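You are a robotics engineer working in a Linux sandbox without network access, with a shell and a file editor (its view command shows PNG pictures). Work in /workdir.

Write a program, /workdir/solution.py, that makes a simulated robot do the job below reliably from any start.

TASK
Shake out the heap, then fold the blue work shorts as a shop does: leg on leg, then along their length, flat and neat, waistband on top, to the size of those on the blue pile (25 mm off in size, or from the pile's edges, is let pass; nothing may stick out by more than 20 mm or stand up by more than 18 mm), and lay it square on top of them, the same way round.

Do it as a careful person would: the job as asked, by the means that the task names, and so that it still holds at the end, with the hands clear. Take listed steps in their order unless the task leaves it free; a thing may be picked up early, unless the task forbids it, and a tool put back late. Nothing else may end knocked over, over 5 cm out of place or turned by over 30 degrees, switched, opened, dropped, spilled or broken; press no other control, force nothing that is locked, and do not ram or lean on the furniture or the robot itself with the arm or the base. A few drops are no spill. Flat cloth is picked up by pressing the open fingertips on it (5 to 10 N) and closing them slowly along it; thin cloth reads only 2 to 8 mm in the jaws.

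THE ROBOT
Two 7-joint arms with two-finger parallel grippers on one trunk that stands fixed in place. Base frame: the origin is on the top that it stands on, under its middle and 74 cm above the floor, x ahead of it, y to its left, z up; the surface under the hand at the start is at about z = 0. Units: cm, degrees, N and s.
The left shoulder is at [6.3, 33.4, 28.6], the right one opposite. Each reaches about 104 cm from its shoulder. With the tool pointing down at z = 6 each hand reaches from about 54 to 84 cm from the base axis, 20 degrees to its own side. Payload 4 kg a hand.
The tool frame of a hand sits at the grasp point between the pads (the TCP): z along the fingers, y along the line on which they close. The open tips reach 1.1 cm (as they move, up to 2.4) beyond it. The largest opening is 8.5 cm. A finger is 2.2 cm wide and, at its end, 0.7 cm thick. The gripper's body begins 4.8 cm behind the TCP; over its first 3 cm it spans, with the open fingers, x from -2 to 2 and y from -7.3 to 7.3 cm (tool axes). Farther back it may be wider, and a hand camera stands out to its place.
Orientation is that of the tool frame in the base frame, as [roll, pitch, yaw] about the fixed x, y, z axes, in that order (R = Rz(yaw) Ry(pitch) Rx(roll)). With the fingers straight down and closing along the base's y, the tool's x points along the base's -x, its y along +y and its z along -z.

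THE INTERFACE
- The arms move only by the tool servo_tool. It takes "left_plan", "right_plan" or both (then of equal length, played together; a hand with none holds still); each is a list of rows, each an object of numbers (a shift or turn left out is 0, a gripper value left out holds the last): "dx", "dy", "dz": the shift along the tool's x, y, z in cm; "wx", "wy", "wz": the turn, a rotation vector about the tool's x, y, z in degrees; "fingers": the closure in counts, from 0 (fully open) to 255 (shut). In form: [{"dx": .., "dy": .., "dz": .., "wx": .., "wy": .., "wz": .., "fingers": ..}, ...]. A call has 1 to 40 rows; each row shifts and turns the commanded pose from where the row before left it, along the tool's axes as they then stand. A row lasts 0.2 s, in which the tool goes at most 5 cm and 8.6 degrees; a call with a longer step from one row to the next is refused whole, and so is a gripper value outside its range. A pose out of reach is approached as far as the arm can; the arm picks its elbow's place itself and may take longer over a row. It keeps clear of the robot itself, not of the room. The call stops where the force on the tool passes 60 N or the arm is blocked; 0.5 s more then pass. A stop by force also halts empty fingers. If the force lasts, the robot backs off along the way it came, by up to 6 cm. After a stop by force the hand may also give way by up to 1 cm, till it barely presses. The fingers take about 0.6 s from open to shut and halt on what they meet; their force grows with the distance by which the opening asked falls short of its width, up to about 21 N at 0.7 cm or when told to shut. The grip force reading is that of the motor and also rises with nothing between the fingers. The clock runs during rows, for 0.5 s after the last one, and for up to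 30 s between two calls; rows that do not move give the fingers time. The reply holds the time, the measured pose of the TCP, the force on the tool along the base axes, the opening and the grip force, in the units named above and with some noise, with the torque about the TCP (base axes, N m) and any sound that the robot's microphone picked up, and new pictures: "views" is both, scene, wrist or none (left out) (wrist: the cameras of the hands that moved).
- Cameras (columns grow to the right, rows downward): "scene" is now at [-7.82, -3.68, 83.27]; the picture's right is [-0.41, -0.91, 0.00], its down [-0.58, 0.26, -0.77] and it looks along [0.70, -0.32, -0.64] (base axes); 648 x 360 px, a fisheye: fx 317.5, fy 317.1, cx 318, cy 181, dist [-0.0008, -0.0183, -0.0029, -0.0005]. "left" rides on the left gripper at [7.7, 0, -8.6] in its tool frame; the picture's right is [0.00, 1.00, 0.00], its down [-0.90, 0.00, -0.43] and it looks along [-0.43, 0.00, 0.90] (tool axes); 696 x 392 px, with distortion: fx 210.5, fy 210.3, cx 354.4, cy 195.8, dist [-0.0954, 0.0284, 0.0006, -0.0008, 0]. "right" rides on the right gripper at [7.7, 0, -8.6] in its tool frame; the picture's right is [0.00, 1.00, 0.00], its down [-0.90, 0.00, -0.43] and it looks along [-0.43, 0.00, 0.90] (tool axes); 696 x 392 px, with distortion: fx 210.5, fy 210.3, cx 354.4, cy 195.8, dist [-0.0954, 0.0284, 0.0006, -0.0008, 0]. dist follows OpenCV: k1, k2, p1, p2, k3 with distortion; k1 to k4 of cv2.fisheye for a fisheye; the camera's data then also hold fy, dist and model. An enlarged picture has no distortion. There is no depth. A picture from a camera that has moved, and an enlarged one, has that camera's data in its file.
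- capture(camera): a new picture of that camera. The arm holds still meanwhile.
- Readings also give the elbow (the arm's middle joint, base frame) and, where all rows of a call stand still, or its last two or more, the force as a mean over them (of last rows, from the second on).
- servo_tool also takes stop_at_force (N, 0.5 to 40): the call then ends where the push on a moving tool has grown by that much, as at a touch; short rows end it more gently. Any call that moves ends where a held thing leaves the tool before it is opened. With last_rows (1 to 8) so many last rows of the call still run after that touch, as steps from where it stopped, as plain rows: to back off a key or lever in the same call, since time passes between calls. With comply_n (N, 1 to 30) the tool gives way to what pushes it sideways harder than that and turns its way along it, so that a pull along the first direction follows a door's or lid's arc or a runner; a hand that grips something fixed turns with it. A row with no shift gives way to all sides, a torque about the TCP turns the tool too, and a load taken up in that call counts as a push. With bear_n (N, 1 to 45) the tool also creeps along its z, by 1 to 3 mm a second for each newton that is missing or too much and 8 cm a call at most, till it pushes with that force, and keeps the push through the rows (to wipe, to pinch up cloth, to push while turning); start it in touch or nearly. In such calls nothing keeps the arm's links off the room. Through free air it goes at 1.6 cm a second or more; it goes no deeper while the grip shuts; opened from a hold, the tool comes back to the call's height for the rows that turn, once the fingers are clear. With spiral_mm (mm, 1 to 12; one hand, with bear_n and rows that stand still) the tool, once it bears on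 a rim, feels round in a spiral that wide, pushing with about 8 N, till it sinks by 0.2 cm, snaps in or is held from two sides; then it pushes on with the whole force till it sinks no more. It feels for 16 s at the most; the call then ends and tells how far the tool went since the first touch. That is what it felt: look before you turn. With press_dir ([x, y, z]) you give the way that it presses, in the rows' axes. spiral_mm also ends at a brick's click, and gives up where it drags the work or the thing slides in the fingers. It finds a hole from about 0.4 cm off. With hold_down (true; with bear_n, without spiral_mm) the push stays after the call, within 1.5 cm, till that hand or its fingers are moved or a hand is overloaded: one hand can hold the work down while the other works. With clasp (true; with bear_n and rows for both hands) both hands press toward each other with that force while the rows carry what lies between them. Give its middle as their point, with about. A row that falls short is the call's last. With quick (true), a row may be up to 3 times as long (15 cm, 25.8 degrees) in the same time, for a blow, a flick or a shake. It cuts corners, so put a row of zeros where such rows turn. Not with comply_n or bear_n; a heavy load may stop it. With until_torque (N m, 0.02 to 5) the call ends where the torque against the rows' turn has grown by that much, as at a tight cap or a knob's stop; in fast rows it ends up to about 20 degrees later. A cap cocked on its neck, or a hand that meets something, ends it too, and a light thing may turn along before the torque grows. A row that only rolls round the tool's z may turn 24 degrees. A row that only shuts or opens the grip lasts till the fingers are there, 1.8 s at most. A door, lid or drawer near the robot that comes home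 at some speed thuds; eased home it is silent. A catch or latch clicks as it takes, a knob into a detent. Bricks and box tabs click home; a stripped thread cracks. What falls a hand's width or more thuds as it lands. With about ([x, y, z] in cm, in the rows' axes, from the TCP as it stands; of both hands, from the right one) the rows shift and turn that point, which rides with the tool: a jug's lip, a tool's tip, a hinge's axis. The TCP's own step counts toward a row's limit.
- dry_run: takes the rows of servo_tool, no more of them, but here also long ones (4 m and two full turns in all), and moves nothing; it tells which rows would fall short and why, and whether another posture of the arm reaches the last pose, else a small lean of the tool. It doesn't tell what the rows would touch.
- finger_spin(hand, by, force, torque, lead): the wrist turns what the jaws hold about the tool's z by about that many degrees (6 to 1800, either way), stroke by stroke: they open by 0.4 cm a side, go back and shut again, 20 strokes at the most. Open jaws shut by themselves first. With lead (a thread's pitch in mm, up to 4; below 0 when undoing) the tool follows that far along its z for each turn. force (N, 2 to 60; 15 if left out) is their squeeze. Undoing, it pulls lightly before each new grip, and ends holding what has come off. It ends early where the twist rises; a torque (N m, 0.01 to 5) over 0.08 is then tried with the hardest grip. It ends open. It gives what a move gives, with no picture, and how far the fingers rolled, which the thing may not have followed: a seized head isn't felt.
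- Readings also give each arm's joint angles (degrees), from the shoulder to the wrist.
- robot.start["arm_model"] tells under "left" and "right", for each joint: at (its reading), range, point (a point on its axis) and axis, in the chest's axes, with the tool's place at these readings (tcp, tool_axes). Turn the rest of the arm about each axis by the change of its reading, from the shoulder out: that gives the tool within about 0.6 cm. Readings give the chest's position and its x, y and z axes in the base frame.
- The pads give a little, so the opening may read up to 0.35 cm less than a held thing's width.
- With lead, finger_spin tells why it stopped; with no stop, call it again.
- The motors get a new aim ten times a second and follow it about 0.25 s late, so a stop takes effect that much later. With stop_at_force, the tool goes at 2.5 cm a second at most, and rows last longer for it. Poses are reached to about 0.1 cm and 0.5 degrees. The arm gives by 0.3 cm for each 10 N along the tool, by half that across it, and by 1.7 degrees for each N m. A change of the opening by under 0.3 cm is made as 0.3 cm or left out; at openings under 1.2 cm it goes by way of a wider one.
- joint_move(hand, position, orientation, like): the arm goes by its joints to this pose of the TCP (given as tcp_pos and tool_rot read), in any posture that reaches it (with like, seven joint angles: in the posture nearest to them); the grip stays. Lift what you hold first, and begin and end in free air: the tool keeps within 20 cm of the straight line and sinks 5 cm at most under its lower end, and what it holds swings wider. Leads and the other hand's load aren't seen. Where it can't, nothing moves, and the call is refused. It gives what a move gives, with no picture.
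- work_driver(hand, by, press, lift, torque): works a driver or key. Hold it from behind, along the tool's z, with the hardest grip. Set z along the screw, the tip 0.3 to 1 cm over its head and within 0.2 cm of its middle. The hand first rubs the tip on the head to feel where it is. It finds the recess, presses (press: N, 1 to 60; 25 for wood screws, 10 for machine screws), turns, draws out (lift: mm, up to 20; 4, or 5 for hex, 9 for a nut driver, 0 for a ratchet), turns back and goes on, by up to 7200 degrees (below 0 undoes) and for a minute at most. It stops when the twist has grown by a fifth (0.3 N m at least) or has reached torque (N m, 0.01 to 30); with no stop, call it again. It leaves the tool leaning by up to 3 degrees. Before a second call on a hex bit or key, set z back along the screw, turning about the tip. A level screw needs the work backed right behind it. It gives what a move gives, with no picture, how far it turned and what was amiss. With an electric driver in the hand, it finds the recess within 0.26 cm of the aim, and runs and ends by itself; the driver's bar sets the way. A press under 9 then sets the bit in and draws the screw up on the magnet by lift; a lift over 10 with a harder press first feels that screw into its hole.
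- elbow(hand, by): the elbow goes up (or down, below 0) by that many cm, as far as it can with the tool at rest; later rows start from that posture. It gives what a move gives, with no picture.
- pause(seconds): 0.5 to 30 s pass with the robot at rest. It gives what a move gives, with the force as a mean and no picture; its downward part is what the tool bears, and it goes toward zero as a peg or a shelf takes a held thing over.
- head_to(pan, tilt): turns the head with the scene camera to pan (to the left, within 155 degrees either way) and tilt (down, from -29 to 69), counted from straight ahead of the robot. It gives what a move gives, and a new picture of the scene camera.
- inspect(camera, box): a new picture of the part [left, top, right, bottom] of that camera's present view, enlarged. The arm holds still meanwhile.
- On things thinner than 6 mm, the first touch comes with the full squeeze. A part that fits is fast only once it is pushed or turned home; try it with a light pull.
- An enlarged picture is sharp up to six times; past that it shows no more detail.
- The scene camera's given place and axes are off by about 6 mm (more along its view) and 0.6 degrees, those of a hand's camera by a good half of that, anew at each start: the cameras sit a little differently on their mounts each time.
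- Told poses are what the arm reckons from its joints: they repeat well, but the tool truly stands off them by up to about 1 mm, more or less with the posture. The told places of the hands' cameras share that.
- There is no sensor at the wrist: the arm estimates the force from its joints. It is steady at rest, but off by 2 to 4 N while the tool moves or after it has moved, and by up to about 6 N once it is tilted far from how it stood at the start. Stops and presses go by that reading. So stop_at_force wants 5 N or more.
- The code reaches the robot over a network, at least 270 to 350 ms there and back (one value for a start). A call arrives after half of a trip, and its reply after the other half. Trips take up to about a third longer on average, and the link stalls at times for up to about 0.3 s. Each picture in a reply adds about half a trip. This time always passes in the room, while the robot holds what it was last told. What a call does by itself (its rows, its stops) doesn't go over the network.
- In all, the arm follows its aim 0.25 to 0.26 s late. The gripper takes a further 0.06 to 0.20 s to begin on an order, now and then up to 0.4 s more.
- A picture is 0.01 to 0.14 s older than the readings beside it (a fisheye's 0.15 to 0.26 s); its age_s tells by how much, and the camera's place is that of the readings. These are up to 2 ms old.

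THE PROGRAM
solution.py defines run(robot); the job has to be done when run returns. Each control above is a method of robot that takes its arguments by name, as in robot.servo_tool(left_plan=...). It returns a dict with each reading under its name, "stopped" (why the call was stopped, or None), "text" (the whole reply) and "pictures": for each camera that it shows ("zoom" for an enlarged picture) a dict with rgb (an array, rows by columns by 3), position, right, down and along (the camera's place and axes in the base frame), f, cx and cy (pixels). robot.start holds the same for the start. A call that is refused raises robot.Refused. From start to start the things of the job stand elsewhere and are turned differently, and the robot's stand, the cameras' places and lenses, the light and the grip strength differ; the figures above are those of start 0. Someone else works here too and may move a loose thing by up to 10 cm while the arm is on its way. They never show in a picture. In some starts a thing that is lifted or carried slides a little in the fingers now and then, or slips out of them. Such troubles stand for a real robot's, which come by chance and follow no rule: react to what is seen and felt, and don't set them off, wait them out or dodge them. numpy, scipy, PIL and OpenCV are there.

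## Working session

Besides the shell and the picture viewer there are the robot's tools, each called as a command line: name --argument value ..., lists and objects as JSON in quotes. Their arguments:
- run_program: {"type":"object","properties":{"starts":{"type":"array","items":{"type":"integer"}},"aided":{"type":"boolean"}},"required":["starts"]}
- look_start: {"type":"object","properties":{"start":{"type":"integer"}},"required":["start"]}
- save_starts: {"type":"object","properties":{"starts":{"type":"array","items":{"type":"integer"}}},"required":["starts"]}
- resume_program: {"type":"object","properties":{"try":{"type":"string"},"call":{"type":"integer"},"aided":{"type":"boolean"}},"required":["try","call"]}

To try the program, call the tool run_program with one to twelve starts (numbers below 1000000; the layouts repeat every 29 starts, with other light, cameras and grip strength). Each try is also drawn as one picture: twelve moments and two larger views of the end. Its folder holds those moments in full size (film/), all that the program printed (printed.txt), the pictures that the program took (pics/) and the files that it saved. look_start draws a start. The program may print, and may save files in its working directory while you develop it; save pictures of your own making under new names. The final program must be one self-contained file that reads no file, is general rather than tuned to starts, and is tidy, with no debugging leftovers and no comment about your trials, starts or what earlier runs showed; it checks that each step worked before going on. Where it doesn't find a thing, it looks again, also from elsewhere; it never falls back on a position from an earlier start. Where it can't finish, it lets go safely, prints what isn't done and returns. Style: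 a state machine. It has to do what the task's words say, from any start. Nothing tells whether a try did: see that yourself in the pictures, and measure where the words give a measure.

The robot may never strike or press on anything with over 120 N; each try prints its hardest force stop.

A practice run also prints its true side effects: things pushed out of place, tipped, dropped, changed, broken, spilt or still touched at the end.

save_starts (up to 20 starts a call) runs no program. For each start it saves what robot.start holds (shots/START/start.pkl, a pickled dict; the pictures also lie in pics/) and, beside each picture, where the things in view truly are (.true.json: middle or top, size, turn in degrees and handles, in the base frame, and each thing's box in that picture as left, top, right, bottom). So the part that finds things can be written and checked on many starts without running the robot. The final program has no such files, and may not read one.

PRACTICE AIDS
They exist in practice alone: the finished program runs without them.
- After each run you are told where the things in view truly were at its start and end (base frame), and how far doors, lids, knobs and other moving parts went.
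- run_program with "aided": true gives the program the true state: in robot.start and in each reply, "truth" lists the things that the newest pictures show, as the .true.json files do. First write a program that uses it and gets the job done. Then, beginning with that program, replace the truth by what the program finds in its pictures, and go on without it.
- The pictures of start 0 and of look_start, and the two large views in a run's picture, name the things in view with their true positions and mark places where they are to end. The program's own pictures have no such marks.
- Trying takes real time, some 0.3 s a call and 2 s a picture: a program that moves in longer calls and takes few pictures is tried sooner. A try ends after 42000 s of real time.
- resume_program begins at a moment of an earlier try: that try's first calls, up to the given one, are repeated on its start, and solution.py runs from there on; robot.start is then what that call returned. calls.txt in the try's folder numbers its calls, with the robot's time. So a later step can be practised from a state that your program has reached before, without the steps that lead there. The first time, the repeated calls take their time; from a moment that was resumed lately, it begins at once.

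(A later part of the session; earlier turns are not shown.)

```bash
cd /workdir; cat src/d_job.py
```

```text
# ---------------------------------------------------------------- the job

# The shorts, leg on leg: first axis from the waist to the hems, second axis from
# the middle fold to the side seams.
HALVED = np.array([(0, 0), (0, 18), (4, 18), (26, 26.5), (45.5, 30), (45.5, 3), (26, 0)])
WAIST, HEM = HALVED[1], HALVED[4]
CROSS_FOLD = 27.3                       # from the waist
GRIP_ALONG, GRIP_IN, GRIP_OPENING = 3.6, 1.6, 5.0


def short_of(value, least):
    return np.maximum(least - value, 0)


def awkward(hand, points, near=34, far=66):
    span = dist(points, shoulder(hand)[:2])
    return short_of(span, near) + short_of(far, span)


def best_spot(cost, angles):
    """The origin and angle with the least cost(at); at(u, v) gives that point of each choice."""
    origins = np.stack(np.meshgrid(np.arange(14, 72.0), np.arange(-50, 46.0)), -1).reshape(-1, 2)
    choices = []
    for angle in angles:
        costs = cost(lambda u, v: origins + placed((u, v), (0, 0), angle), angle)
        choices.append((costs.min(), angle, costs.argmin()))
    least, angle, index = min(choices)
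    log('spot', origins[index], angle, round(least, 1))  #DEV
    return origins[index], float(angle)


class Job:
    """The states of the job. Each does one step, checks it and names the next."""

    def __init__(self, robot):
        self.robot = robot
        self.arms = Arms(robot)
        self.eye = Eye(robot, self.arms)
        self.random = np.random.default_rng(0)

    # ---- where to work

    def tight(self, points, margin):
        return short_of(value_at(self.eye.room, points), margin)

    def tail_spot(self, holder, picker):
        """Where the tail of the hanging shorts is to land, and which way they are drawn from there."""
        eye = np.asarray(self.eye.wide["position"])[:2]

        def cost(at, angle):
            tip = at(0, 0)
            behind = sum(short_of(value_at(self.eye.off_pile, eye + k * (tip - eye)), 4) for k in (1.25, 1.5))
            total = (3 * self.tight(tip, 9) + self.tight(at(10, 0), 7) + 0.5 * behind + 2 * short_of(tip[:, 0], 32)
                     + awkward(picker, tip, 38, 62) + awkward(holder, tip, 46, 62)
                     + awkward(holder, at(34, 0), 34, 66) + 0.05 * abs(angle - 75 * SIDE[holder]))
            if holder == picker:
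                total += 2 * short_of(value_at(self.eye.open_table, at(34, 0)), 14)
            return total
        return best_spot(cost, SIDE[holder] * np.arange(35, 106, 10))

    def triangle_spot(self):
        def cost(at, angle):
            return (3 * self.tight(at(0, 0), 7) + 3 * self.tight(at(41, -18), 6) + self.tight(at(8, 0), 8)
                    + self.tight(at(20, -10), 4) + 2 * short_of(at(0, 0)[:, 0], 28)
                    + awkward("left", at(0, 0)) + awkward("right", at(41, -18))
                    + awkward("left", at(41, 47), 34, 78) + 0.5 * awkward("right", at(-4, -18), 26)
                    + 0.5 * awkward("left", at(-4, 47), 26) + 0.03 * abs(angle)
                    + 0.7 * short_of(at(0, 0)[:, 1], -12))
        return best_spot(cost, np.arange(-50, 41, 5))

    def spread_spot(self):
        def cost(at, angle):
            return (3 * self.tight(at(0, 0), 7) + 3 * self.tight(at(21.5, -34), 7) + self.tight(at(8, -2), 7)
                    + self.tight(at(11, -17), 4) + 2 * short_of(at(0, 0)[:, 0], 29)
                    + awkward("left", at(0, 0)) + awkward("right", at(21.5, -34))
                    + 0.5 * awkward("left", at(45, 12), 34, 80) + 0.5 * awkward("right", at(45, -25), 34, 80)
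                    + 0.5 * awkward("right", at(-3, -25), 24) + 0.5 * awkward("left", at(-3, 12), 24)
                    + short_of(at(-3, -25)[:, 0], 22) + 0.03 * abs(angle)
                    + 0.7 * short_of(at(0, 0)[:, 1], -12))
        return best_spot(cost, np.arange(-50, 41, 5))

    def halved_spot(self):
        def cost(at, angle):
            return (4 * short_of(value_at(self.eye.open_table, at(0, 0)), 2) + 4 * self.tight(at(*WAIST), 3)
                    + 3 * self.tight(at(*HEM), 4) + 3 * self.tight(at(CROSS_FOLD, 0), 5)
                    + 2 * self.tight(at(0, 0), 1) + self.tight(at(12, 0), 2)
                    + 3 * self.tight(at(CROSS_FOLD, 26), 5) + self.tight(at(15, 21), 3) + self.tight(at(30, 14), 8)
                    + awkward("right", at(CROSS_FOLD, 2), 24, 68) + awkward("left", at(CROSS_FOLD, 25), 24, 68)
                    + 0.5 * self.tight(at(45, 3), 1) + 0.5 * self.tight(at(45, 16), 1)
                    + 3 * short_of(at(*HEM)[:, 0], 19) + 3 * short_of(at(CROSS_FOLD, 26)[:, 0], 21)
                    + 0.6 * awkward("right", at(3.5, 17), 32) + 2 * awkward("right", at(3.5, 17), 22)
                    + 0.6 * awkward("left", at(42, 28), 32) + 2 * awkward("left", at(42, 28), 22)
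                    + 0.3 * short_of(90, angle) + 0.05 * abs(angle - 80))
        return best_spot(cost, np.arange(50, 106, 5))

    # ---- moves with both hands

    def pair(self, middle, z, span, angle, yaws=None, make=aloft):
        """Poses for two hands abreast, facing along an angle."""
        return {hand: make(hand, placed((0, SIDE[hand] * span / 2), middle, angle), z,
                           angle + (yaws or {}).get(hand, 0)) for hand in HANDS}

    def lift(self, z, hands=HANDS):
        return {hand: eased(hand, raised(self.arms.poses[hand], max(0, z - self.arms.poses[hand][2])))
                for hand in hands}

    def check_hold(self, hands=HANDS):
        for hand in hands:
            if not self.arms.holds(hand):
                raise Setback("the %s hand has lost the cloth" % hand)

    def hang_taut(self, middle, z, angle, least, most):
        """Lifts the cloth between the hands, draws it taut and shakes it out."""
        arms = self.arms
        span = min(arms.span(), least)
        arms.move(self.lift(20), self.pair(middle, z, span, angle), step=8)
        self.check_hold()
        span = arms.stretch(most + 4) - 0.6
        self.check_hold()
        if not least < span < most:
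            raise Setback("the hands hold the wrong places, %.0f cm apart" % span)
        arms.move(self.pair(middle, z, span, angle))
        arms.shake(HANDS)
        return span

    # ---- states

    def look_round(self):
        arms, eye = self.arms, self.eye
        arms.home()
        eye.aim(0, 52)
        eye.survey()
        eye.calibrate()
        arms.withdraw(fingers=0)
        eye.survey()
        view = eye.view(z=PILE_TOP)
        fit = find_pile(view.picture, sum(eye.on_table(view.cloth, 150)) > 0, view.hidden)
        log('pile', fit)  #DEV
        eye.set_pile(*fit[1:])
        return self.take_heap

    def take_heap(self):
        arms, eye = self.arms, self.eye
        view = eye.view(z=2)
        mask = eye.shorts(view)
        inner = depth(mask)
        spots = GRID[(inner > min(3, 0.7 * inner.max())) & (eye.open_table > 3)]
        spot = spots[self.random.integers(len(spots))]
        hand = "right" if awkward("right", spot) < awkward("left", spot) + 3 else "left"
        show('heap', view, mask, [spot])  #DEV
        arms.pinch({hand: (spot, bearing(spot - shoulder(hand)[:2]))}, 8.5, over=0.5, force=5)
        self.check_hold([hand])
        self.holder = hand
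        return self.take_hem

    def take_tail(self, picker):
        """Hangs the shorts from one hand, shakes them, trails them and pinches their lowest point."""
        arms, eye, holder = self.arms, self.eye, self.holder
        tip, angle = self.tail_spot(holder, picker)
        yaw, top = bearing(tip - shoulder(holder)[:2]), 79
        other = OTHER[holder]
        arms.move(self.lift(30, [holder]), {holder: aloft(holder, tip, top, yaw), other: arms.rest_pose(other)},
                  step=8)
        arms.shake([holder])
        self.check_hold([holder])
        camera = np.asarray(eye.wide["position"], float)
        ahead = bearing(tip - camera[:2])
        view = eye.view(z=0)
        seen = local(GRID[opened(view.cloth & ~eye.pile_mask, 0.75)], camera[:2], ahead)
        seen = seen[(abs(seen[:, 1]) < 0.25 * seen[:, 0]) & (seen[:, 0] > 25), 0]
        gap = camera[2] * (1 - dist(tip, camera[:2]) / seen.min()) if len(seen) else 30
        length = top - np.clip(gap, 5, 42)
        note('hang L %.1f' % length)  #DEV
        end = placed((34, 0), tip, angle)
        arms.move({holder: aloft(holder, tip, length + 1, yaw)}, {holder: aloft(holder, end, length - 27, yaw)},
                  step=6)
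        if picker == holder:
            arms.move({holder: aloft(holder, end, 12, yaw)})
            arms.withdraw([holder], fingers=0)
        view = eye.around([tip, placed((15, 0), tip, angle)], 24)
        mask = eye.shorts(view)
        point = farthest(mask, -heading(angle))
        inward = unit(GRID[mask & (dist(GRID, point) < 5)].mean(0) - point)
        spot = point + 2.5 * inward
        show('tail', view, mask, [spot])  #DEV
        if value_at(eye.open_table, spot) < 1:
            raise Setback("the tail hangs off the table")
        out = bearing(spot - shoulder(picker)[:2])
        arms.pinch({picker: (spot, out + wrap(bearing(inward) - out, 180))}, 7.0)
        self.check_hold([picker])

    def take_hem(self):
        self.take_tail("left")
        if self.holder != "left":
            self.arms.move(self.lift(22, ["left"]))
            self.arms.play({"right": [self.arms.poses["right"]] * 2}, 0)
        self.holder = "left"
        return self.take_waist

    def take_waist(self):
        self.take_tail("right")
        return self.take_seam

    def take_seam(self):
        """Stretches the shorts from hem to far waist corner, lays them down and pinches a side seam."""
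        arms, eye = self.arms, self.eye
        tip, angle = self.triangle_spot()
        span = self.hang_taut(placed((8, 12), tip, angle), 54, angle, 52, 76)

        def above(u, z):
            return self.pair(placed((u, span / 2 - 18), tip, angle), z, span - 1, angle)

        last = above(40, 6)
        last["right"] = level("right", last["right"][:2], 1.2, angle)
        arms.move(above(-4, 44), above(34, 7), last, step=6)
        self.check_hold()
        waist = arms.xy("right")
        arms.play({hand: [arms.poses[hand]] * 2 for hand in HANDS}, closure(4))
        arms.withdraw()
        view = eye.around([tip, waist], 20)
        mask = eye.shorts(view)
        hem = farthest(mask, -heading(angle))
        waist = farthest(mask, heading(angle - 56), waist)
        self.pinch_seam(view, mask, waist, hem)
        self.swaps = 0
        return self.spread

    def seam_grips(self, mask, waist, hem):
        if not 32 < dist(waist, hem) < 53:
            raise Setback("the corners lie %.0f cm apart" % dist(waist, hem))
        return {"left": seam_grip(mask, hem, waist, "left"), "right": seam_grip(mask, waist, hem, "right")}

    def pinch_seam(self, view, mask, waist, hem):
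        grips = self.seam_grips(mask, waist, hem)
        show('seam', view, mask, [waist, hem], grips)  #DEV
        self.arms.pinch(grips, GRIP_OPENING)
        self.check_hold()

    def spread(self):
        """Shakes the shorts out by one side seam and spreads them, the other seam toward the robot."""
        arms, eye = self.arms, self.eye
        tip, angle = self.spread_spot()
        span = self.hang_taut(placed((10, -6.5), tip, angle), 63, angle, 30, 47)

        def above(u, z):
            return self.pair(placed((u, -6.5), tip, angle), z, span, angle)

        arms.move(above(-3, 59), above(46, 12), step=6)
        self.check_hold()
        view = eye.around([tip, placed((21.5, -34), tip, angle), placed((40, 0), tip, angle)], 20)
        mask = eye.shorts(view)
        hem = farthest(mask, heading(angle + 165))
        waist = farthest(mask, heading(angle - 120), placed((21.5, -34), hem, angle))
        self.free_seam = self.seam_grips(mask, waist, hem)
        show('spread', view, mask, [waist, hem], self.free_seam)  #DEV
        if self.swaps < VAR['swaps']:
            self.swaps += 1
            arms.move(above(36, 9), step=6)
            arms.play({hand: [arms.poses[hand]] * 2 for hand in HANDS}, closure(GRIP_OPENING))
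            arms.pinch(self.free_seam, GRIP_OPENING)
            self.check_hold()
            return self.spread
        return self.fold_legs

    def lay_seam_down(self):
        """Lets go of a seam that is held just over the table, leaving its corners flat."""
        arms = self.arms
        slides = {hand: SIDE[hand] * heading(arms.yaw(hand) + 90) * (GRIP_OPENING - 1) / 2 for hand in HANDS}
        if VAR['press']:
            arms.unpinch(slides, GRIP_OPENING + 0.5)
        else:
            arms.play({hand: [shifted(arms.poses[hand], s * slides[hand]) for s in (0.3, 0.6, 1, 1)] for hand in HANDS},
                      np.linspace(closure(1.0), closure(GRIP_OPENING + 0.5), 4)[1:])

    def fold_legs(self):
        """Lays the held seam on the other one and pinches both."""
        arms = self.arms
        ends = {}
        for hand, (xy, yaw) in self.free_seam.items():
            ends[hand] = level(hand, xy - SIDE[hand] * heading(yaw + 90) * (GRIP_OPENING - 1) / 2, 1.2, yaw)
        heights = {"left": 22, "right": 14}
        stations = [{hand: raised((1 - t) * arms.poses[hand] + t * ends[hand], 0) for hand in HANDS} for t in (0.3, 0.55, 0.88)]
        for station, share in zip(stations, (0.9, 1.0, 0.3)):
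            for hand in HANDS:
                station[hand][2] = share * heights[hand]
        arms.move(*stations, ends, step=4.8)
        self.check_hold()
        self.lay_seam_down()
        if VAR['look']:  #DEV
            arms.withdraw(); view = self.eye.around([g[0] for g in self.free_seam.values()] + [(55, -10)], 20)  #DEV
            show('stack', view, self.eye.shorts(view), [], self.free_seam); arms.pinch(self.free_seam, GRIP_OPENING, 0.4)  #DEV
        else:  #DEV
            arms.gather(HANDS, GRIP_OPENING + 0.5)
        self.check_hold()
        return self.lay_halved

    def lay_halved(self):
        """Hangs the shorts by both side seams, so that leg lies on leg, and lays them flat."""
        arms, eye = self.arms, self.eye
        origin, angle = self.halved_spot()
        waist, hem = placed([WAIST, HEM], origin, angle)
        facing = bearing(hem - waist) - 90
        middle = (waist + hem) / 2 + GRIP_IN * heading(facing)
        span = self.hang_taut(placed((30, 0), middle, facing), 38, facing, 30, 47)

        def above(u, z, make=aloft):
            return self.pair(placed((u, 0), middle, facing), z, span, facing, make=make)

        arms.move(above(34, 29), above(7, 3.5, level), above(0, 0.9, level), step=4.8)
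        self.check_hold()
        self.lay_seam_down()
        arms.withdraw()
        view = eye.around(placed(HALVED, origin, angle), 8)
        mask = eye.shorts(view)
        fit = fit_outline(HALVED, mask, view.hidden | eye.pile_mask, [np.r_[origin, angle]])
        log('halved', fit)  #DEV
        show('halved', view, mask, [], None, placed(HALVED, *fit[1:]))  #DEV
        self.halved = mask, fit[1], fit[2]
        return self.fold_across

    def fold_across(self):
        """Pinches both ends of the cross fold, lifts it and lays the shorts on the pile."""
        arms, eye = self.arms, self.eye
        mask, origin, angle = self.halved
        points = local(GRID[mask], origin, angle)
        line = points[abs(points[:, 0] - CROSS_FOLD) < 1.5, 1]
        opening = VAR['open']
        inset = GRIP_IN if VAR['case'] == 1 else opening / 2 + 1.0
        across = {"left": np.percentile(line, 99.5) - inset, "right": np.percentile(line, 0.5) + inset}
        turn = -90 if VAR['case'] == 1 else 0
        arms.pinch({hand: (placed((CROSS_FOLD, v), origin, angle), angle + turn) for hand, v in across.items()},
                   opening, over=0.4, force=VAR['force'])
        self.check_hold()
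        centre, pile_angle = eye.pile
        facing = pile_angle - 90
        narrow = 0 if VAR['case'] == 1 else opening - 2
        span = across["left"] - across["right"] - narrow
        end = placed((-15.5 + (across["left"] + across["right"]) / 2, -13.9 + 2.0), centre, pile_angle)
        yaws = dict.fromkeys(HANDS, turn)

        def above(u, z):
            return self.pair(placed((u, 0), end, facing), PILE_TOP + z, span, facing, yaws)

        here = (arms.xy("left") + arms.xy("right")) / 2
        arms.move(self.pair(here, 33, span, angle, yaws), step=4.8)
        side_look(self, 'hang')  #DEV
        self.check_hold()
        arms.move(above(-31, 32), above(-31, 32), above(-31, 28), above(-6, 4.5), above(0, 2.0), step=4.8)
        self.check_hold()
        note('placed')  #DEV
        arms.play({hand: [arms.poses[hand]] * 3 for hand in HANDS}, closure(4.0))
        if VAR['wipe']:
            arms.move({hand: shifted(arms.poses[hand], 6 * heading(facing)) for hand in HANDS}, step=1.5)
        arms.withdraw()
        final_look(self)  #DEV
        return None


def run(robot):
    job = Job(robot)
    begin(job)  #DEV
    state, setbacks = job.look_round, 0
    while state is not None:
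        try:
            log('==', state.__name__)  #DEV
            state = state()
        except Setback as setback:
            log('SETBACK', setback); note('setback')  #DEV
            setbacks += 1
            if setbacks > 1 or job.arms.reply['time'] > 130: return
            job.arms.play({hand: [job.arms.poses[hand]] * 2 for hand in HANDS}, 0)
            job.arms.withdraw()
            state = job.take_heap
```

```bash
cd /workdir; cat src/z_dev.py src/variants.py; cat exp/head.py exp/mk.sh exp/see.sh; for i in 1 5 6 7 8 9; do echo "--- x$i"; cat exp/x$i.py; done; cat dev/mock.py dev/mont.py dev/build.sh
```

```text
# ---- development hooks
import os, time, traceback
_D = {'n': 0, 't0': time.time(), 'truth': None, 'f': None}
def log(*a):
    _D['f'] = _D['f'] or open('log.txt', 'w'); _D['f'].write(' '.join(map(str, a)) + '\n'); _D['f'].flush()
def seen_truth(reply):
    for t in reply.get('truth') or []:
        if t['name'] == 'blue work shorts': _D['truth'] = t
def note(tag):
    L = _D['job'].arms.reply; P = _D['job'].arms.poses
    log(tag, 't', L['time'], 'cpu', round(time.time() - _D['t0']), *[f"| {h[0]} {P[h].round(1).tolist()} F{np.round(L[h+'_ft_force']).astype(int).tolist()} w{L[h+'_width']} J{np.round(L[h+'_joint angles']).astype(int).tolist()}".replace(', ', ',') for h in HANDS])
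def tell():
    t = _D['truth']
    if t: log('   T', t['own_corners'], 'neck', t['neck'], 'top', t['top_z'], 'open', t['lies_open'], 'box', [c[:2] for c in t['corners']])
def show(tag, view, mask, pts=(), grips=None, poly=None, z=0.5):
    _D['n'] += 1; p = view.picture; S = 2
    G = cv2.resize(GRID.astype('f4'), None, fx=S, fy=S, interpolation=cv2.INTER_LINEAR)
    im, ok = sample(p, p['rgb'], lifted(G, z)); im = np.clip(im * (125 / np.median(im[ok])), 0, 255).astype('u1')
    c = lambda q: tuple(int(v) for v in cell(q) * S + 0.5)
    if mask is not None:
        cv2.drawContours(im, [k * S for k in cv2.findContours(mask.astype('u1'), 0, 1)[0]], -1, (0, 200, 0), 1)
    for q in pts: cv2.circle(im, c(q), 4, (255, 0, 255), 1)
    for q, yaw in (grips or {}).values():
        for s in (1, -1):
            m = q + s * 2.5 * heading(yaw + 90); cv2.line(im, c(m - 1.1 * heading(yaw)), c(m + 1.1 * heading(yaw)), (255, 255, 255), 2)
    if poly is not None: cv2.polylines(im, [np.array([c(q) for q in poly])], True, (255, 80, 80), 1)
    if _D['truth']:
        for i, q in enumerate(_D['truth']['own_corners']): cv2.circle(im, c(q[:2]), 2, (255, 0, 0) if i < 2 else (255, 255, 0), -1)
    m = mask if mask is not None and mask.any() else filled(poly)
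    mid = (GRID[m].min(0) + GRID[m].max(0)) / 2; x, y = c(mid); H = 280 if tag != 'final' else 200
    im = cv2.copyMakeBorder(im, H, H, H, H, 0)[y:y + 2 * H, x:x + 2 * H]
    cv2.imwrite('v%02d_%s.jpg' % (_D['n'], tag), im[..., ::-1]); note('show ' + tag); tell()
def side_look(job, tag):
    a = job.arms; mid = (a.poses['left'][:3] + a.poses['right'][:3]) / 2 - [0, 0, 12]
    p = job.eye.enlarged(mid + 24 * np.r_[np.eye(3), -np.eye(3)]); _D['n'] += 1
    cv2.imwrite('v%02d_%s.jpg' % (_D['n'], tag), p['rgb'][..., ::-1]); note(tag); tell()
def final_look(job):
    c, a = job.eye.pile; v = job.eye.around([c], 27, z=4.5)
    show('final', v, None, poly=placed([(-15.85, -13.9), (15.85, -13.9), (15.85, 13.9), (-15.85, 13.9)], c, a), z=4.5)
    t = _D['truth']
    if t:
        log('FINAL own', local(np.array(t['own_corners'] + [t['neck']])[:, :2], c, a).round(1).tolist(), 'z', [q[2] for q in t['own_corners']], 'top', t['top_z'])
        log('FINAL box', local(np.array(t['corners'])[:, :2], c, a).round(1).tolist())
    h = 'right'; spot = placed((-30, 0), c, a); yaw = a
    job.arms.move({h: eased(h, np.r_[spot, 10, yaw, 50 * heading(yaw)])}, fingers=0)
    p = job.robot.capture(camera=h)['pictures'][h]; _D['n'] += 1
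    cv2.imwrite('v%02d_side.jpg' % _D['n'], p['rgb'][..., ::-1]); job.arms.withdraw([h])
VAR = {}
def begin(job):
    _D['job'] = job; st = int(os.getcwd().split('start')[-1]); job.random = np.random.default_rng(st)
    VAR.update(VARIANTS.get(st, VARIANTS['*'])); log('VAR', VAR)
_run = run
def run(robot):
    try: _run(robot)
    except Exception: log(traceback.format_exc()); raise
def V(swaps, press, look, case, op, force, wipe): return dict(swaps=swaps, press=press, look=look, case=case, open=op, force=force, wipe=wipe)
VARIANTS = {'*': V(0,1,1,1,5,7,0),
 1: V(0,1,1,1,5,7,0), 2: V(1,1,1,1,5,7,1), 3: V(0,0,1,2,5,7,0), 4: V(1,0,1,1,7,10,0), 6: V(0,1,0,2,7,10,0), 7: V(1,1,0,1,7,7,1),
 13: V(1,1,1,2,5,10,1), 14: V(0,1,0,1,5,10,1), 15: V(1,1,0,1,4,10,0), 24: V(1,1,1,1,6,7,0), 12: V(1,1,0,2,5,7,0), 20: V(0,1,1,1,5,7,1)}

# ---- experiment harness
import pickle, sys
sys.path.insert(0, '/workdir/dev'); import cam
def restore(robot, run_dir):
    job = Job(robot); _D['job'] = job; eye = job.eye
    f = run_dir + '/eye.pkl'
    if not os.path.exists(f):
        txt = open(run_dir + '/log.txt').read().split('\n')
        eye.error = np.array([l for l in txt if l.startswith('calib')][0].split('[')[1].strip(']').split(), float)
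        eye.wide = cam.load(run_dir + '/pics/014_scene.png')
        pic = corrected(eye.wide, eye.error); wood, eye.tone = tones(pic)
        hidden = View(pic, eye.tone, [], 0).hidden
        eye.table = filled(find_table(pic, wood, hidden)); eye.open_table = depth(eye.table & ~hidden)
        v = View(pic, eye.tone, [], PILE_TOP)
        eye.set_pile(*find_pile(pic, sum(eye.on_table(v.cloth, 150)) > 0, v.hidden)[1:])
        pickle.dump({k: x for k, x in vars(eye).items() if k not in ('robot', 'arms')}, open(f, 'wb'))
    vars(eye).update(pickle.load(open(f, 'rb')))
    return job
def snap(job, tag, centre, r, z=0.0):
    p = job.eye.enlarged(np.r_[centre, z] + r * np.r_[np.eye(3)[:2], -np.eye(3)[:2]]); _D['n'] += 1
    cv2.imwrite('v%02d_%s.jpg' % (_D['n'], tag), p['rgb'][..., ::-1]); note(tag); tell(); return p
def corner(i): return np.array(_D['truth']['own_corners'][i][:2])
def _run(robot): exp(robot)
def find_corner(mask, way, near=None, within=16):
    apex = farthest(mask, way, near, within)
    for _ in range(2):
        inward = unit(GRID[mask & (dist(GRID, apex) < 6)].mean(0) - apex)
        apex = farthest(mask, -inward, apex, 4)
    return apex, bearing(inward)
def near_yaw(hand, xy, yaw):
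    out = bearing(xy - shoulder(hand)[:2]); return out + wrap(yaw - out, 180)
def wrist(job, hand, tag):
    p = job.robot.capture(camera=hand)['pictures'][hand]; _D['n'] += 1
    cv2.imwrite('v%02d_%s.jpg' % (_D['n'], tag), p['rgb'][..., ::-1])
cd /workdir; cat src/a_geo.py src/b_arms.py src/c_eye.py src/d_job.py src/z_dev.py src/variants.py exp/head.py exp/$1.py > solution.py; python3 -m py_compile solution.py
cd /workdir; d=$(ls -d runs/* | tail -1); date; echo $d; sed -E 's/ box .*//' $d/log.txt | cut -c1-230; tail -${3:-3} $d/calls.txt | tr '\n' ';'; python3 dev/mont.py ${1:-3} ${2:-480} $d/v*.jpg
--- x1
def exp(robot):
    job = restore(robot, '/workdir/runs/013_start2'); arms = job.arms
    span = 57.5; o = np.array([22., -15.])
    def above(u, z, sp=span): return job.pair(placed((u, 0), o, 0), z, sp, 0)
    arms.move(above(14, 54)); arms.shake(HANDS)
    snap(job, 'hang', (36, -15), 40, 30)
    arms.move(above(-1, 48), above(0, 44), above(22, 23), step=6)
    snap(job, 'half', (42, -15), 36)
    last = above(43, 2); last['left'] = level('left', last['left'][:2], 3.2 + 1.0, 0)
    arms.move(above(38, 8), last, step=6)
    snap(job, 'laid', (45, -15), 36)
--- x5
def exp(robot):
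    job = restore(robot, '/workdir/runs/013_start2'); arms = job.arms; eye = job.eye
    arms.home(['right'])
    arms.move({'left': aloft('left', (55, 10), 12, -72)}); arms.play({'left': [arms.poses['left']] * 2}, closure(6))
    fw = np.array([72.96, -15.33]), 151; nw = np.array([38.5, -29.33]), 69.6
    spot = lambda c, d=2.4: c[0] + d * heading(c[1])
    arms.pinch({'left': (spot(fw), fw[1] - 180), 'right': (spot(nw), nw[1] - 180)}, 6)
    P = lambda c, z, f, sp=33.5, make=aloft: job.pair(np.array(c, float), z, sp, f, {'left': 40, 'right': -40}, make)
    arms.move(job.lift(15), P((48, -8), 40, -40), P((36, -4), 56, -20), step=8)
    sp = arms.stretch(40) - 0.5
    arms.move(P((36, -4), 56, -20, sp)); arms.shake(HANDS, 8)
    side_look(job, 'hang')
    at = lambda u: placed((u, 0), (25, 0), -20)
    arms.move(P(at(2), 49, -20, sp), P(at(1), 44, -20, sp), P(at(36), 8, -20, sp), P(at(43), 1.5, -20, sp), step=6)
    note('laid')
    arms.play({h: [arms.poses[h]] * 3 for h in HANDS}, closure(6))
    arms.withdraw()
    view = eye.around([at(0), at(45)], 28); show('flat', view, eye.shorts(view))
    snap(job, 'hems', at(0), 18)
--- x6
def exp(robot):
    job = restore(robot, '/workdir/runs/013_start2'); arms = job.arms; eye = job.eye
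    arms.home(['right'])
    arms.move({'left': aloft('left', (68, 14), 7, -72)}); arms.play({'left': [arms.poses['left']] * 2}, closure(6))
    wc, cr = np.array([55.3, -22.0]), np.array([49.3, 3.3]); d = unit(cr - wc); a = bearing(d)
    arms.pinch({'left': (cr - 2.5 * d, a), 'right': (wc + 2.5 * d, a - 180)}, 6)
    def P(c, z, f, tilt=0, sp=21):
        p = job.pair(np.array(c, float), z, sp * np.cos(np.radians(tilt)), f, {'left': 90, 'right': -90})
        return {h: eased(h, raised(p[h], -SIDE[h] * sp / 2 * np.sin(np.radians(tilt)))) for h in HANDS}
    arms.move(P((52.3, -9.3), 14, a - 90), P((46, -14), 44, 0), step=6); arms.shake(HANDS, 7)
    side_look(job, 'hang')
    arms.move(P((32, -14), 40, 0), P((30, -14), 32, 0), P((56, -14), 6, 0), P((62, -14), 3, 0), step=6)
    view = eye.around([(25, -10), (62, -14)], 26); show('lay0', view, eye.shorts(view))
    arms.move(P((52, -14), 16, 0), P((46, -14), 46, 0, 25), step=6); arms.shake(HANDS, 7)
    side_look(job, 'hang25')
    arms.move(P((32, -14), 44, 0, 25), P((30, -14), 36, 0, 25), P((50, -14), 14, 12, 14), P((62, -14), 2, 25, 0), step=6)
    arms.play({h: [arms.poses[h]] * 3 for h in HANDS}, closure(4))
    arms.withdraw()
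    view = eye.around([(25, -10), (62, -14)], 26); show('lay25', view, eye.shorts(view))
--- x7
def exp(robot):
    job = restore(robot, '/workdir/runs/013_start2'); arms = job.arms; eye = job.eye
    view = eye.around([(25, -10), (62, -14)], 26); mask = eye.shorts(view)
    o, a = np.array([69.9, -26.0]), 114.5
    pts = local(GRID[mask], o, a); line = pts[abs(pts[:, 0] - 25.5) < 1.0, 1]; lo, hi = line.min(), line.max(); log(lo, hi)
    op = 6
    grips = {'left': (placed((26.2, hi - 2.2), o, a), a - 90), 'right': (placed((26.2, lo + 2.2), o, a), a - 90)}
    show('grips', view, mask, [], grips)
    arms.pinch(grips, op, over=0.4, force=9)
    sp = arms.span(); log('span', sp)
    yaws = {'left': -90, 'right': -90}
    P = lambda c, z, f: job.pair(np.array(c, float), z, sp, f, yaws)
    here = (arms.xy('left') + arms.xy('right')) / 2
    arms.move(P(here, 12, a), P((46, -10), 34, 60), P((44, -12), 38, 0), step=6); arms.shake(HANDS, 7)
    side_look(job, 'hang')
    arms.move(P((34, -16), 30, 0), P((34, -16), 25, 0), P((56, -16), 4, 0), P((62, -16), 1.5, 0), step=5)
    view = eye.around([(45, -16)], 26); show('wood', view, eye.shorts(view))
    c, pa = eye.pile; f = pa - 90
    end = placed((-15.3 + (hi - lo) / 2, -13.9 + 3.0), c, pa); at = lambda u: placed((u, 0), end, f)
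    arms.move(P((52, -16), 12, 0), P((44, -12), 36, 0), P(at(-28), 36, f), P(at(-28), 36, f), P(at(-28), 28, f), P(at(-6), 7.5, f), P(at(0), 4.8, f), step=5)
    snap(job, 'placed', c, 24, 4)
    arms.play({h: [arms.poses[h]] * 3 for h in HANDS}, closure(4.0))
    arms.withdraw()
    final_look(job); snap(job, 'end', c, 24, 4)
--- x8
def exp(robot):
    job = restore(robot, '/workdir/runs/013_start2'); arms = job.arms; eye = job.eye
    sp = 21.3
    def P(end, d, u, z, phi, tilt):
        c = placed((u + sp * np.sin(np.radians(tilt)) * np.sin(np.radians(phi)), -sp * np.cos(np.radians(tilt))), end, d)
        f = d + tilt * np.sin(np.radians(phi))
        return {'left': aloft('left', placed((u, 0), end, d), z, f + 72), 'right': aloft('right', c, z + sp * np.sin(np.radians(tilt)) * np.cos(np.radians(phi)), f - 72)}
    flip = 0
    end, d = np.array([72., -12]), -10
    for tag, tilt, path, step in (('quick25', 25, [(-43, 37.5, 0), (-30, 35.5, 0), (-18, 24, 25), (-4, 6, 70), (0, 2.5, 90)], 14),
                                  ('quick12', 12, [(-43, 37.5, 0), (-30, 35.5, 0), (-18, 24, 25), (-4, 6, 70), (0, 2.5, 90)], 14),
                                  ('quick33', 33, [(-43, 37.5, 0), (-30, 35.5, 0), (-18, 24, 25), (-4, 6, 70), (0, 2.5, 90)], 14),
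                                  ('sweep25', 25, [(-46, 36.5, 0), (-32, 32.5, 0), (-20, 23, 20), (-5, 6, 70), (0, 2.5, 90)], 7)):
        arms.move(P(end, d, -14, 22, 0, tilt) if arms.poses['left'][2] < 10 else {}, P(end, d, -32, 44, 0, tilt), step=9); arms.shake(HANDS, 7)
        arms.move(P(end, d, *path[0], tilt), P(end, d, *path[0], tilt)); side_look(job, 'hang')
        arms.move(*[P(end, d, *p, tilt) for p in path[1:]], step=step)
        view = eye.around([(30, 0), (62, -20)], 26); show(tag, view, eye.shorts(view))
--- x9
def exp(robot):
    job = restore(robot, '/workdir/runs/013_start2'); arms = job.arms; eye = job.eye
    sp = 20.5
    def P(end, d, u, z, phi, tilt):
        c = placed((u + sp * np.sin(np.radians(tilt)) * np.sin(np.radians(phi)), sp * np.cos(np.radians(tilt))), end, d)
        f = d - 180 - tilt * np.sin(np.radians(phi))
        return {'left': aloft('left', placed((u, 0), end, d), z, f + 80), 'right': aloft('right', c, z + sp * np.sin(np.radians(tilt)) * np.cos(np.radians(phi)), f - 80)}
    end, d = np.array([32., -3]), 190
    arms.move(P(end, d, -42, 38, 0, 20), P(end, d, -42, 38, 0, 20), P(end, d, -42, 38, 0, 20)); side_look(job, 'hang')
    arms.move(*[P(end, d, *p, 20) for p in [(-30, 33, 0), (-18, 23, 25), (-4, 6, 70), (0, 2.0, 90)]], step=7)
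    arms.play({h: [arms.poses[h]] * 3 for h in HANDS}, closure(4))
    arms.withdraw()
    snap(job, 'all', (48, -8), 30); snap(job, 'hem', corner(0), 12)
"""Kinematic stand-in: checks row limits, reach and code paths with drawn pictures."""
import sys,os,pickle,glob,inspect as I; sys.path.insert(0,'/workdir/dev'); import cam
st=int(sys.argv[1]); d=f'/tmp/mock_start{st}'; os.makedirs(d,exist_ok=True); os.chdir(d)
for f in glob.glob('*.jpg'): os.remove(f)
exec(open('/workdir/solution.py').read())
TB=pickle.load(open('/workdir/dev/tables.pkl','rb'))[st%29]; PL=pickle.load(open('/workdir/dev/piles.pkl','rb'))[st%29]
wide=cam.load(sorted(glob.glob(f'/workdir/runs/0[01]*_start{st%29}/pics/005_scene.png'))[-1])
S={'poly':None}; _bs=best_spot
def best_spot(cost,angles):
    o,a=_bs(cost,angles); who=I.stack()[1].function
    shape={'tail_spot':[(0,0),(8,5),(40,8),(40,-8),(8,-5)],'triangle_spot':[(0,0),(41,-18),(41,47),(20,25)],
           'spread_spot':[(0,0),(21.5,-34),(45,-28),(45,14),(25,10)],'halved_spot':HALVED}.get(who)
    if shape is not None: S['poly']=placed(shape,o,a)
    return o,a
class Refused(Exception): pass
class Robot:
    Refused=Refused
    def __init__(s):
        s.p={h:np.array([40.,30*SIDE[h],30]) for h in HANDS}; s.R={h:DOWN.copy() for h in HANDS}; s.w=dict.fromkeys(HANDS,8.5); s.t=0; s.start=s.rep(); s.taut=iter([65]+[38]*20)
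    def rep(s,**k):
        r={'time':round(s.t,1),'stopped':None,'text':'','pictures':{},**k}
        for h in HANDS:
            r[h+'_tcp_pos']=s.p[h].tolist(); r[h+'_tool_rot']=Rotation.from_matrix(s.R[h]).as_euler('xyz',degrees=True).tolist(); r[h+'_width']=s.w[h]; r[h+'_ft_force']=[0,0,0]; r[h+'_joint angles']=[-SIDE[h]*bearing(s.p[h]-shoulder(h)),0,0,0,0,0,0]
            w=s.p[h]-31*s.R[h][:,2]-shoulder(h); D=np.linalg.norm(w); e=np.arctan2(w[2],np.hypot(*w[:2]))+np.arccos(np.clip((42.1**2+D*D-31.4**2)/(2*42.1*D),-1,1))
            r[h+'_elbow']=shoulder(h)+42.1*np.r_[np.cos(e)*unit(w[:2]),np.sin(e)]
        return r
    def servo_tool(s,left_plan=None,right_plan=None,quick=False,stop_at_force=None,**k):
        P={h:p for h,p in (('left',left_plan),('right',right_plan)) if p}; n={len(p) for p in P.values()}; assert len(n)==1 and 1<=min(n)<=40,n
        lim=next(s.taut) if stop_at_force else 999; worst=0; gap=99; roll=0
        for i in range(min(n)):
            for h,p in P.items():
                r=p[i]; dd=np.array([r.get(x,0) for x in ('dx','dy','dz')]); w=np.array([r.get(x,0) for x in ('wx','wy','wz')]); m=3 if quick else 1
                assert np.linalg.norm(dd)<=5*m and np.linalg.norm(w)<=8.6*m,(i,h,dd,w)
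                s.p[h]=s.p[h]+s.R[h]@dd; s.R[h]=s.R[h]@Rotation.from_rotvec(w,degrees=True).as_matrix()
                if 'fingers' in r: assert 0<=r['fingers']<=255; s.w[h]=max(0.8,8.5*(1-r['fingers']/255))
                a=s.R[h][:,2]; worst=max(worst,float(strain(h,s.p[h]+TIP*a,np.degrees(np.arccos(np.clip(-a[2],-1,1)))*unit(a[:2]))))
                out=bearing(s.p[h]-31*a-shoulder(h)); x=s.R[h][:,0]; lean=np.degrees(np.arccos(np.clip(-a[2],-1,1)))*unit(a[:2]); yw=bearing((tool_axes([0,0,0,0,*lean])@DOWN).T@x)
                roll=max(roll,abs(wrap(yw-out)))
            s.t+=0.2
            A=Arms.__new__(Arms); A.reply=s.rep(); pts={h:[(x,r) for a,b,r in A.limbs([h]) for x in np.linspace(a,b,6)] for h in HANDS}
            gap=min(gap,min(dist(x,y)-r-q for x,r in pts['left'] for y,q in pts['right']))
            if dist(s.p['left'],s.p['right'])>lim: break
        if worst>1 or gap<2 or roll>125: log('  MOCK strain %.1f gap %.1f roll %.0f'%(worst,gap,roll),[f.function for f in I.stack()[2:5]],s.p['left'].round(),s.p['right'].round())
        s.t+=0.9; return s.rep()
    def joint_move(s,hand,position,orientation,like=None):
        s.p[hand]=np.array(position); s.R[hand]=Rotation.from_euler('xyz',orientation,degrees=True).as_matrix(); s.t+=6; return s.rep()
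    def draw(s,p):
        im=np.full(p['rgb'].shape,(120,100,80),'u1')
        def poly(P,z,c):
            uv,ok=project(p,lifted(outline(np.asarray(P,float),1),z)); cv2.fillPoly(im,[np.round(np.clip(uv,-2000,2000)*8).astype('i4')],c,shift=3)
        poly(TB,0,(200,150,90)); poly(placed(FOLDED,PL[:2],PL[2]),3.2,(80,85,100))
        poly(S['poly'] if S['poly'] is not None else placed([(-38,-9),(-25,-9),(-22,10),(-40,8)],PL[:2],PL[2]),0.5,(80,85,100)); return dict(p,rgb=im)
    def head_to(s,pan,tilt): return s.rep(pictures={'scene':s.draw(wide)})
    def capture(s,camera):
        if camera=='scene': return s.rep(pictures={camera:s.draw(wide)})
        R=s.R[camera]; p=dict(rgb=np.zeros((392,696,3),'u1'),position=s.p[camera]+R@[7.7,0,-8.6],right=R@[0,1,0],down=R@[-.9,0,-.43],along=R@[-.43,0,.9],f=210,cx=348,cy=196)
        return s.rep(pictures={camera:s.draw(p)})
    def inspect(s,camera,box):
        assert box[2]>box[0] and box[3]>box[1]
        r=cam.ray(wide,[[(box[0]+box[2])/2,(box[1]+box[3])/2],[box[0],box[1]]]); a=r[0]; rt=unit(np.cross(wide['down'],a))
        p=dict(rgb=np.zeros((648,648,3),'u1'),position=np.array(wide['position']),along=a,right=rt,down=np.cross(a,rt),f=324*317/(max(box[2]-box[0],box[3]-box[1])/2),cx=324,cy=324)
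        return {'pictures':{'zoom':s.draw(p)}}
run(Robot()); print(st,open('log.txt').read() if len(sys.argv)>2 else ''.join(l for l in open('log.txt') if l.startswith(('spot','  MOCK','SETB','Trace'))))
import sys,cv2,numpy as np,re
def mont(ims,cols,h=None):
    H=h or max(i.shape[0] for i in ims)
    ims=[cv2.resize(i,(int(i.shape[1]*H/i.shape[0]),H),interpolation=cv2.INTER_AREA if i.shape[0]>H else cv2.INTER_CUBIC) for i in ims]
    rows=[np.hstack(ims[i:i+cols]) for i in range(0,len(ims),cols)]
    W=max(r.shape[1] for r in rows)
    return np.vstack([np.pad(r,((0,2),(0,W-r.shape[1]),(0,0))) for r in rows])
if __name__=='__main__':
    cols=int(sys.argv[1]); h=int(sys.argv[2]); ims=[]
    for f in sys.argv[3:]:
        i=cv2.imread(f); i=cv2.resize(i,(int(i.shape[1]*h/i.shape[0]),h),interpolation=cv2.INTER_AREA if i.shape[0]>h else cv2.INTER_CUBIC)
        m=re.search(r'start(\d+)',f)
        cv2.putText(i,(m.group(1)+' ' if m else '')+f.split('/')[-1][:-4],(3,14),0,0.5,(0,255,255),1); ims.append(i)
    cv2.imwrite('/workdir/dev/m.png',mont(ims,cols,h))
cd /workdir; cat src/a_geo.py src/b_arms.py src/c_eye.py src/d_job.py src/z_dev.py src/variants.py > solution.py; python3 -m py_compile solution.py
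```

View /workdir/start0/pics/000_scene.png

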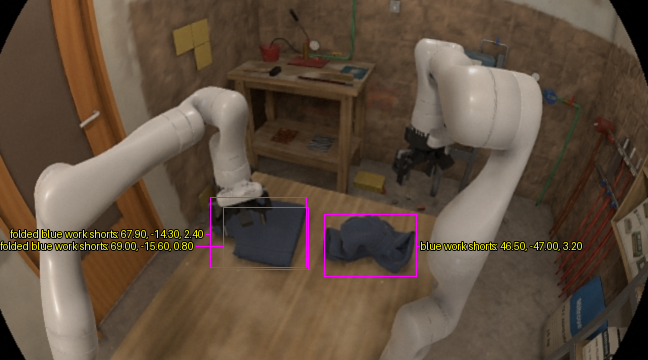

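```bash
cd /workdir; for d in 013_start2 016_start2 020_start2 021_start2 022_start2 023_start2 024_start2 025_start2; do echo $d; ls runs/$d | tr '\n' ' '; echo; done
```

```text
013_start2
calls.txt eye.pkl film film.png log.txt pics printed.txt solution.py v01_heap.jpg v02_tail.jpg v03_tail.jpg v04_seam.jpg v05_heap.jpg v06_tail.jpg v07_tail.jpg 
016_start2
calls.txt film film.png log.txt pics printed.txt solution.py v01_laid.jpg v02_down.jpg v03_rel.jpg v04_all.jpg 
020_start2
calls.txt film film.png log.txt pics printed.txt solution.py v01_hang.jpg v02_lay0.jpg v03_hang25.jpg v04_lay25.jpg 
021_start2
calls.txt film film.png log.txt pics printed.txt solution.py v01_grips.jpg 
022_start2
calls.txt film film.png log.txt pics printed.txt solution.py v01_grips.jpg v02_hang.jpg v03_wood.jpg v04_placed.jpg v05_final.jpg v06_side.jpg v07_end.jpg 
023_start2
calls.txt film film.png log.txt pics printed.txt solution.py 
024_start2
calls.txt film film.png log.txt pics printed.txt solution.py v01_hang.jpg v02_quick25.jpg v03_hang.jpg v04_quick12.jpg v05_hang.jpg v06_quick33.jpg v07_hang.jpg v08_sweep25.jpg 
025_start2
calls.txt film film.png log.txt pics printed.txt solution.py v01_hang.jpg v02_all.jpg v03_hem.jpg 
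```

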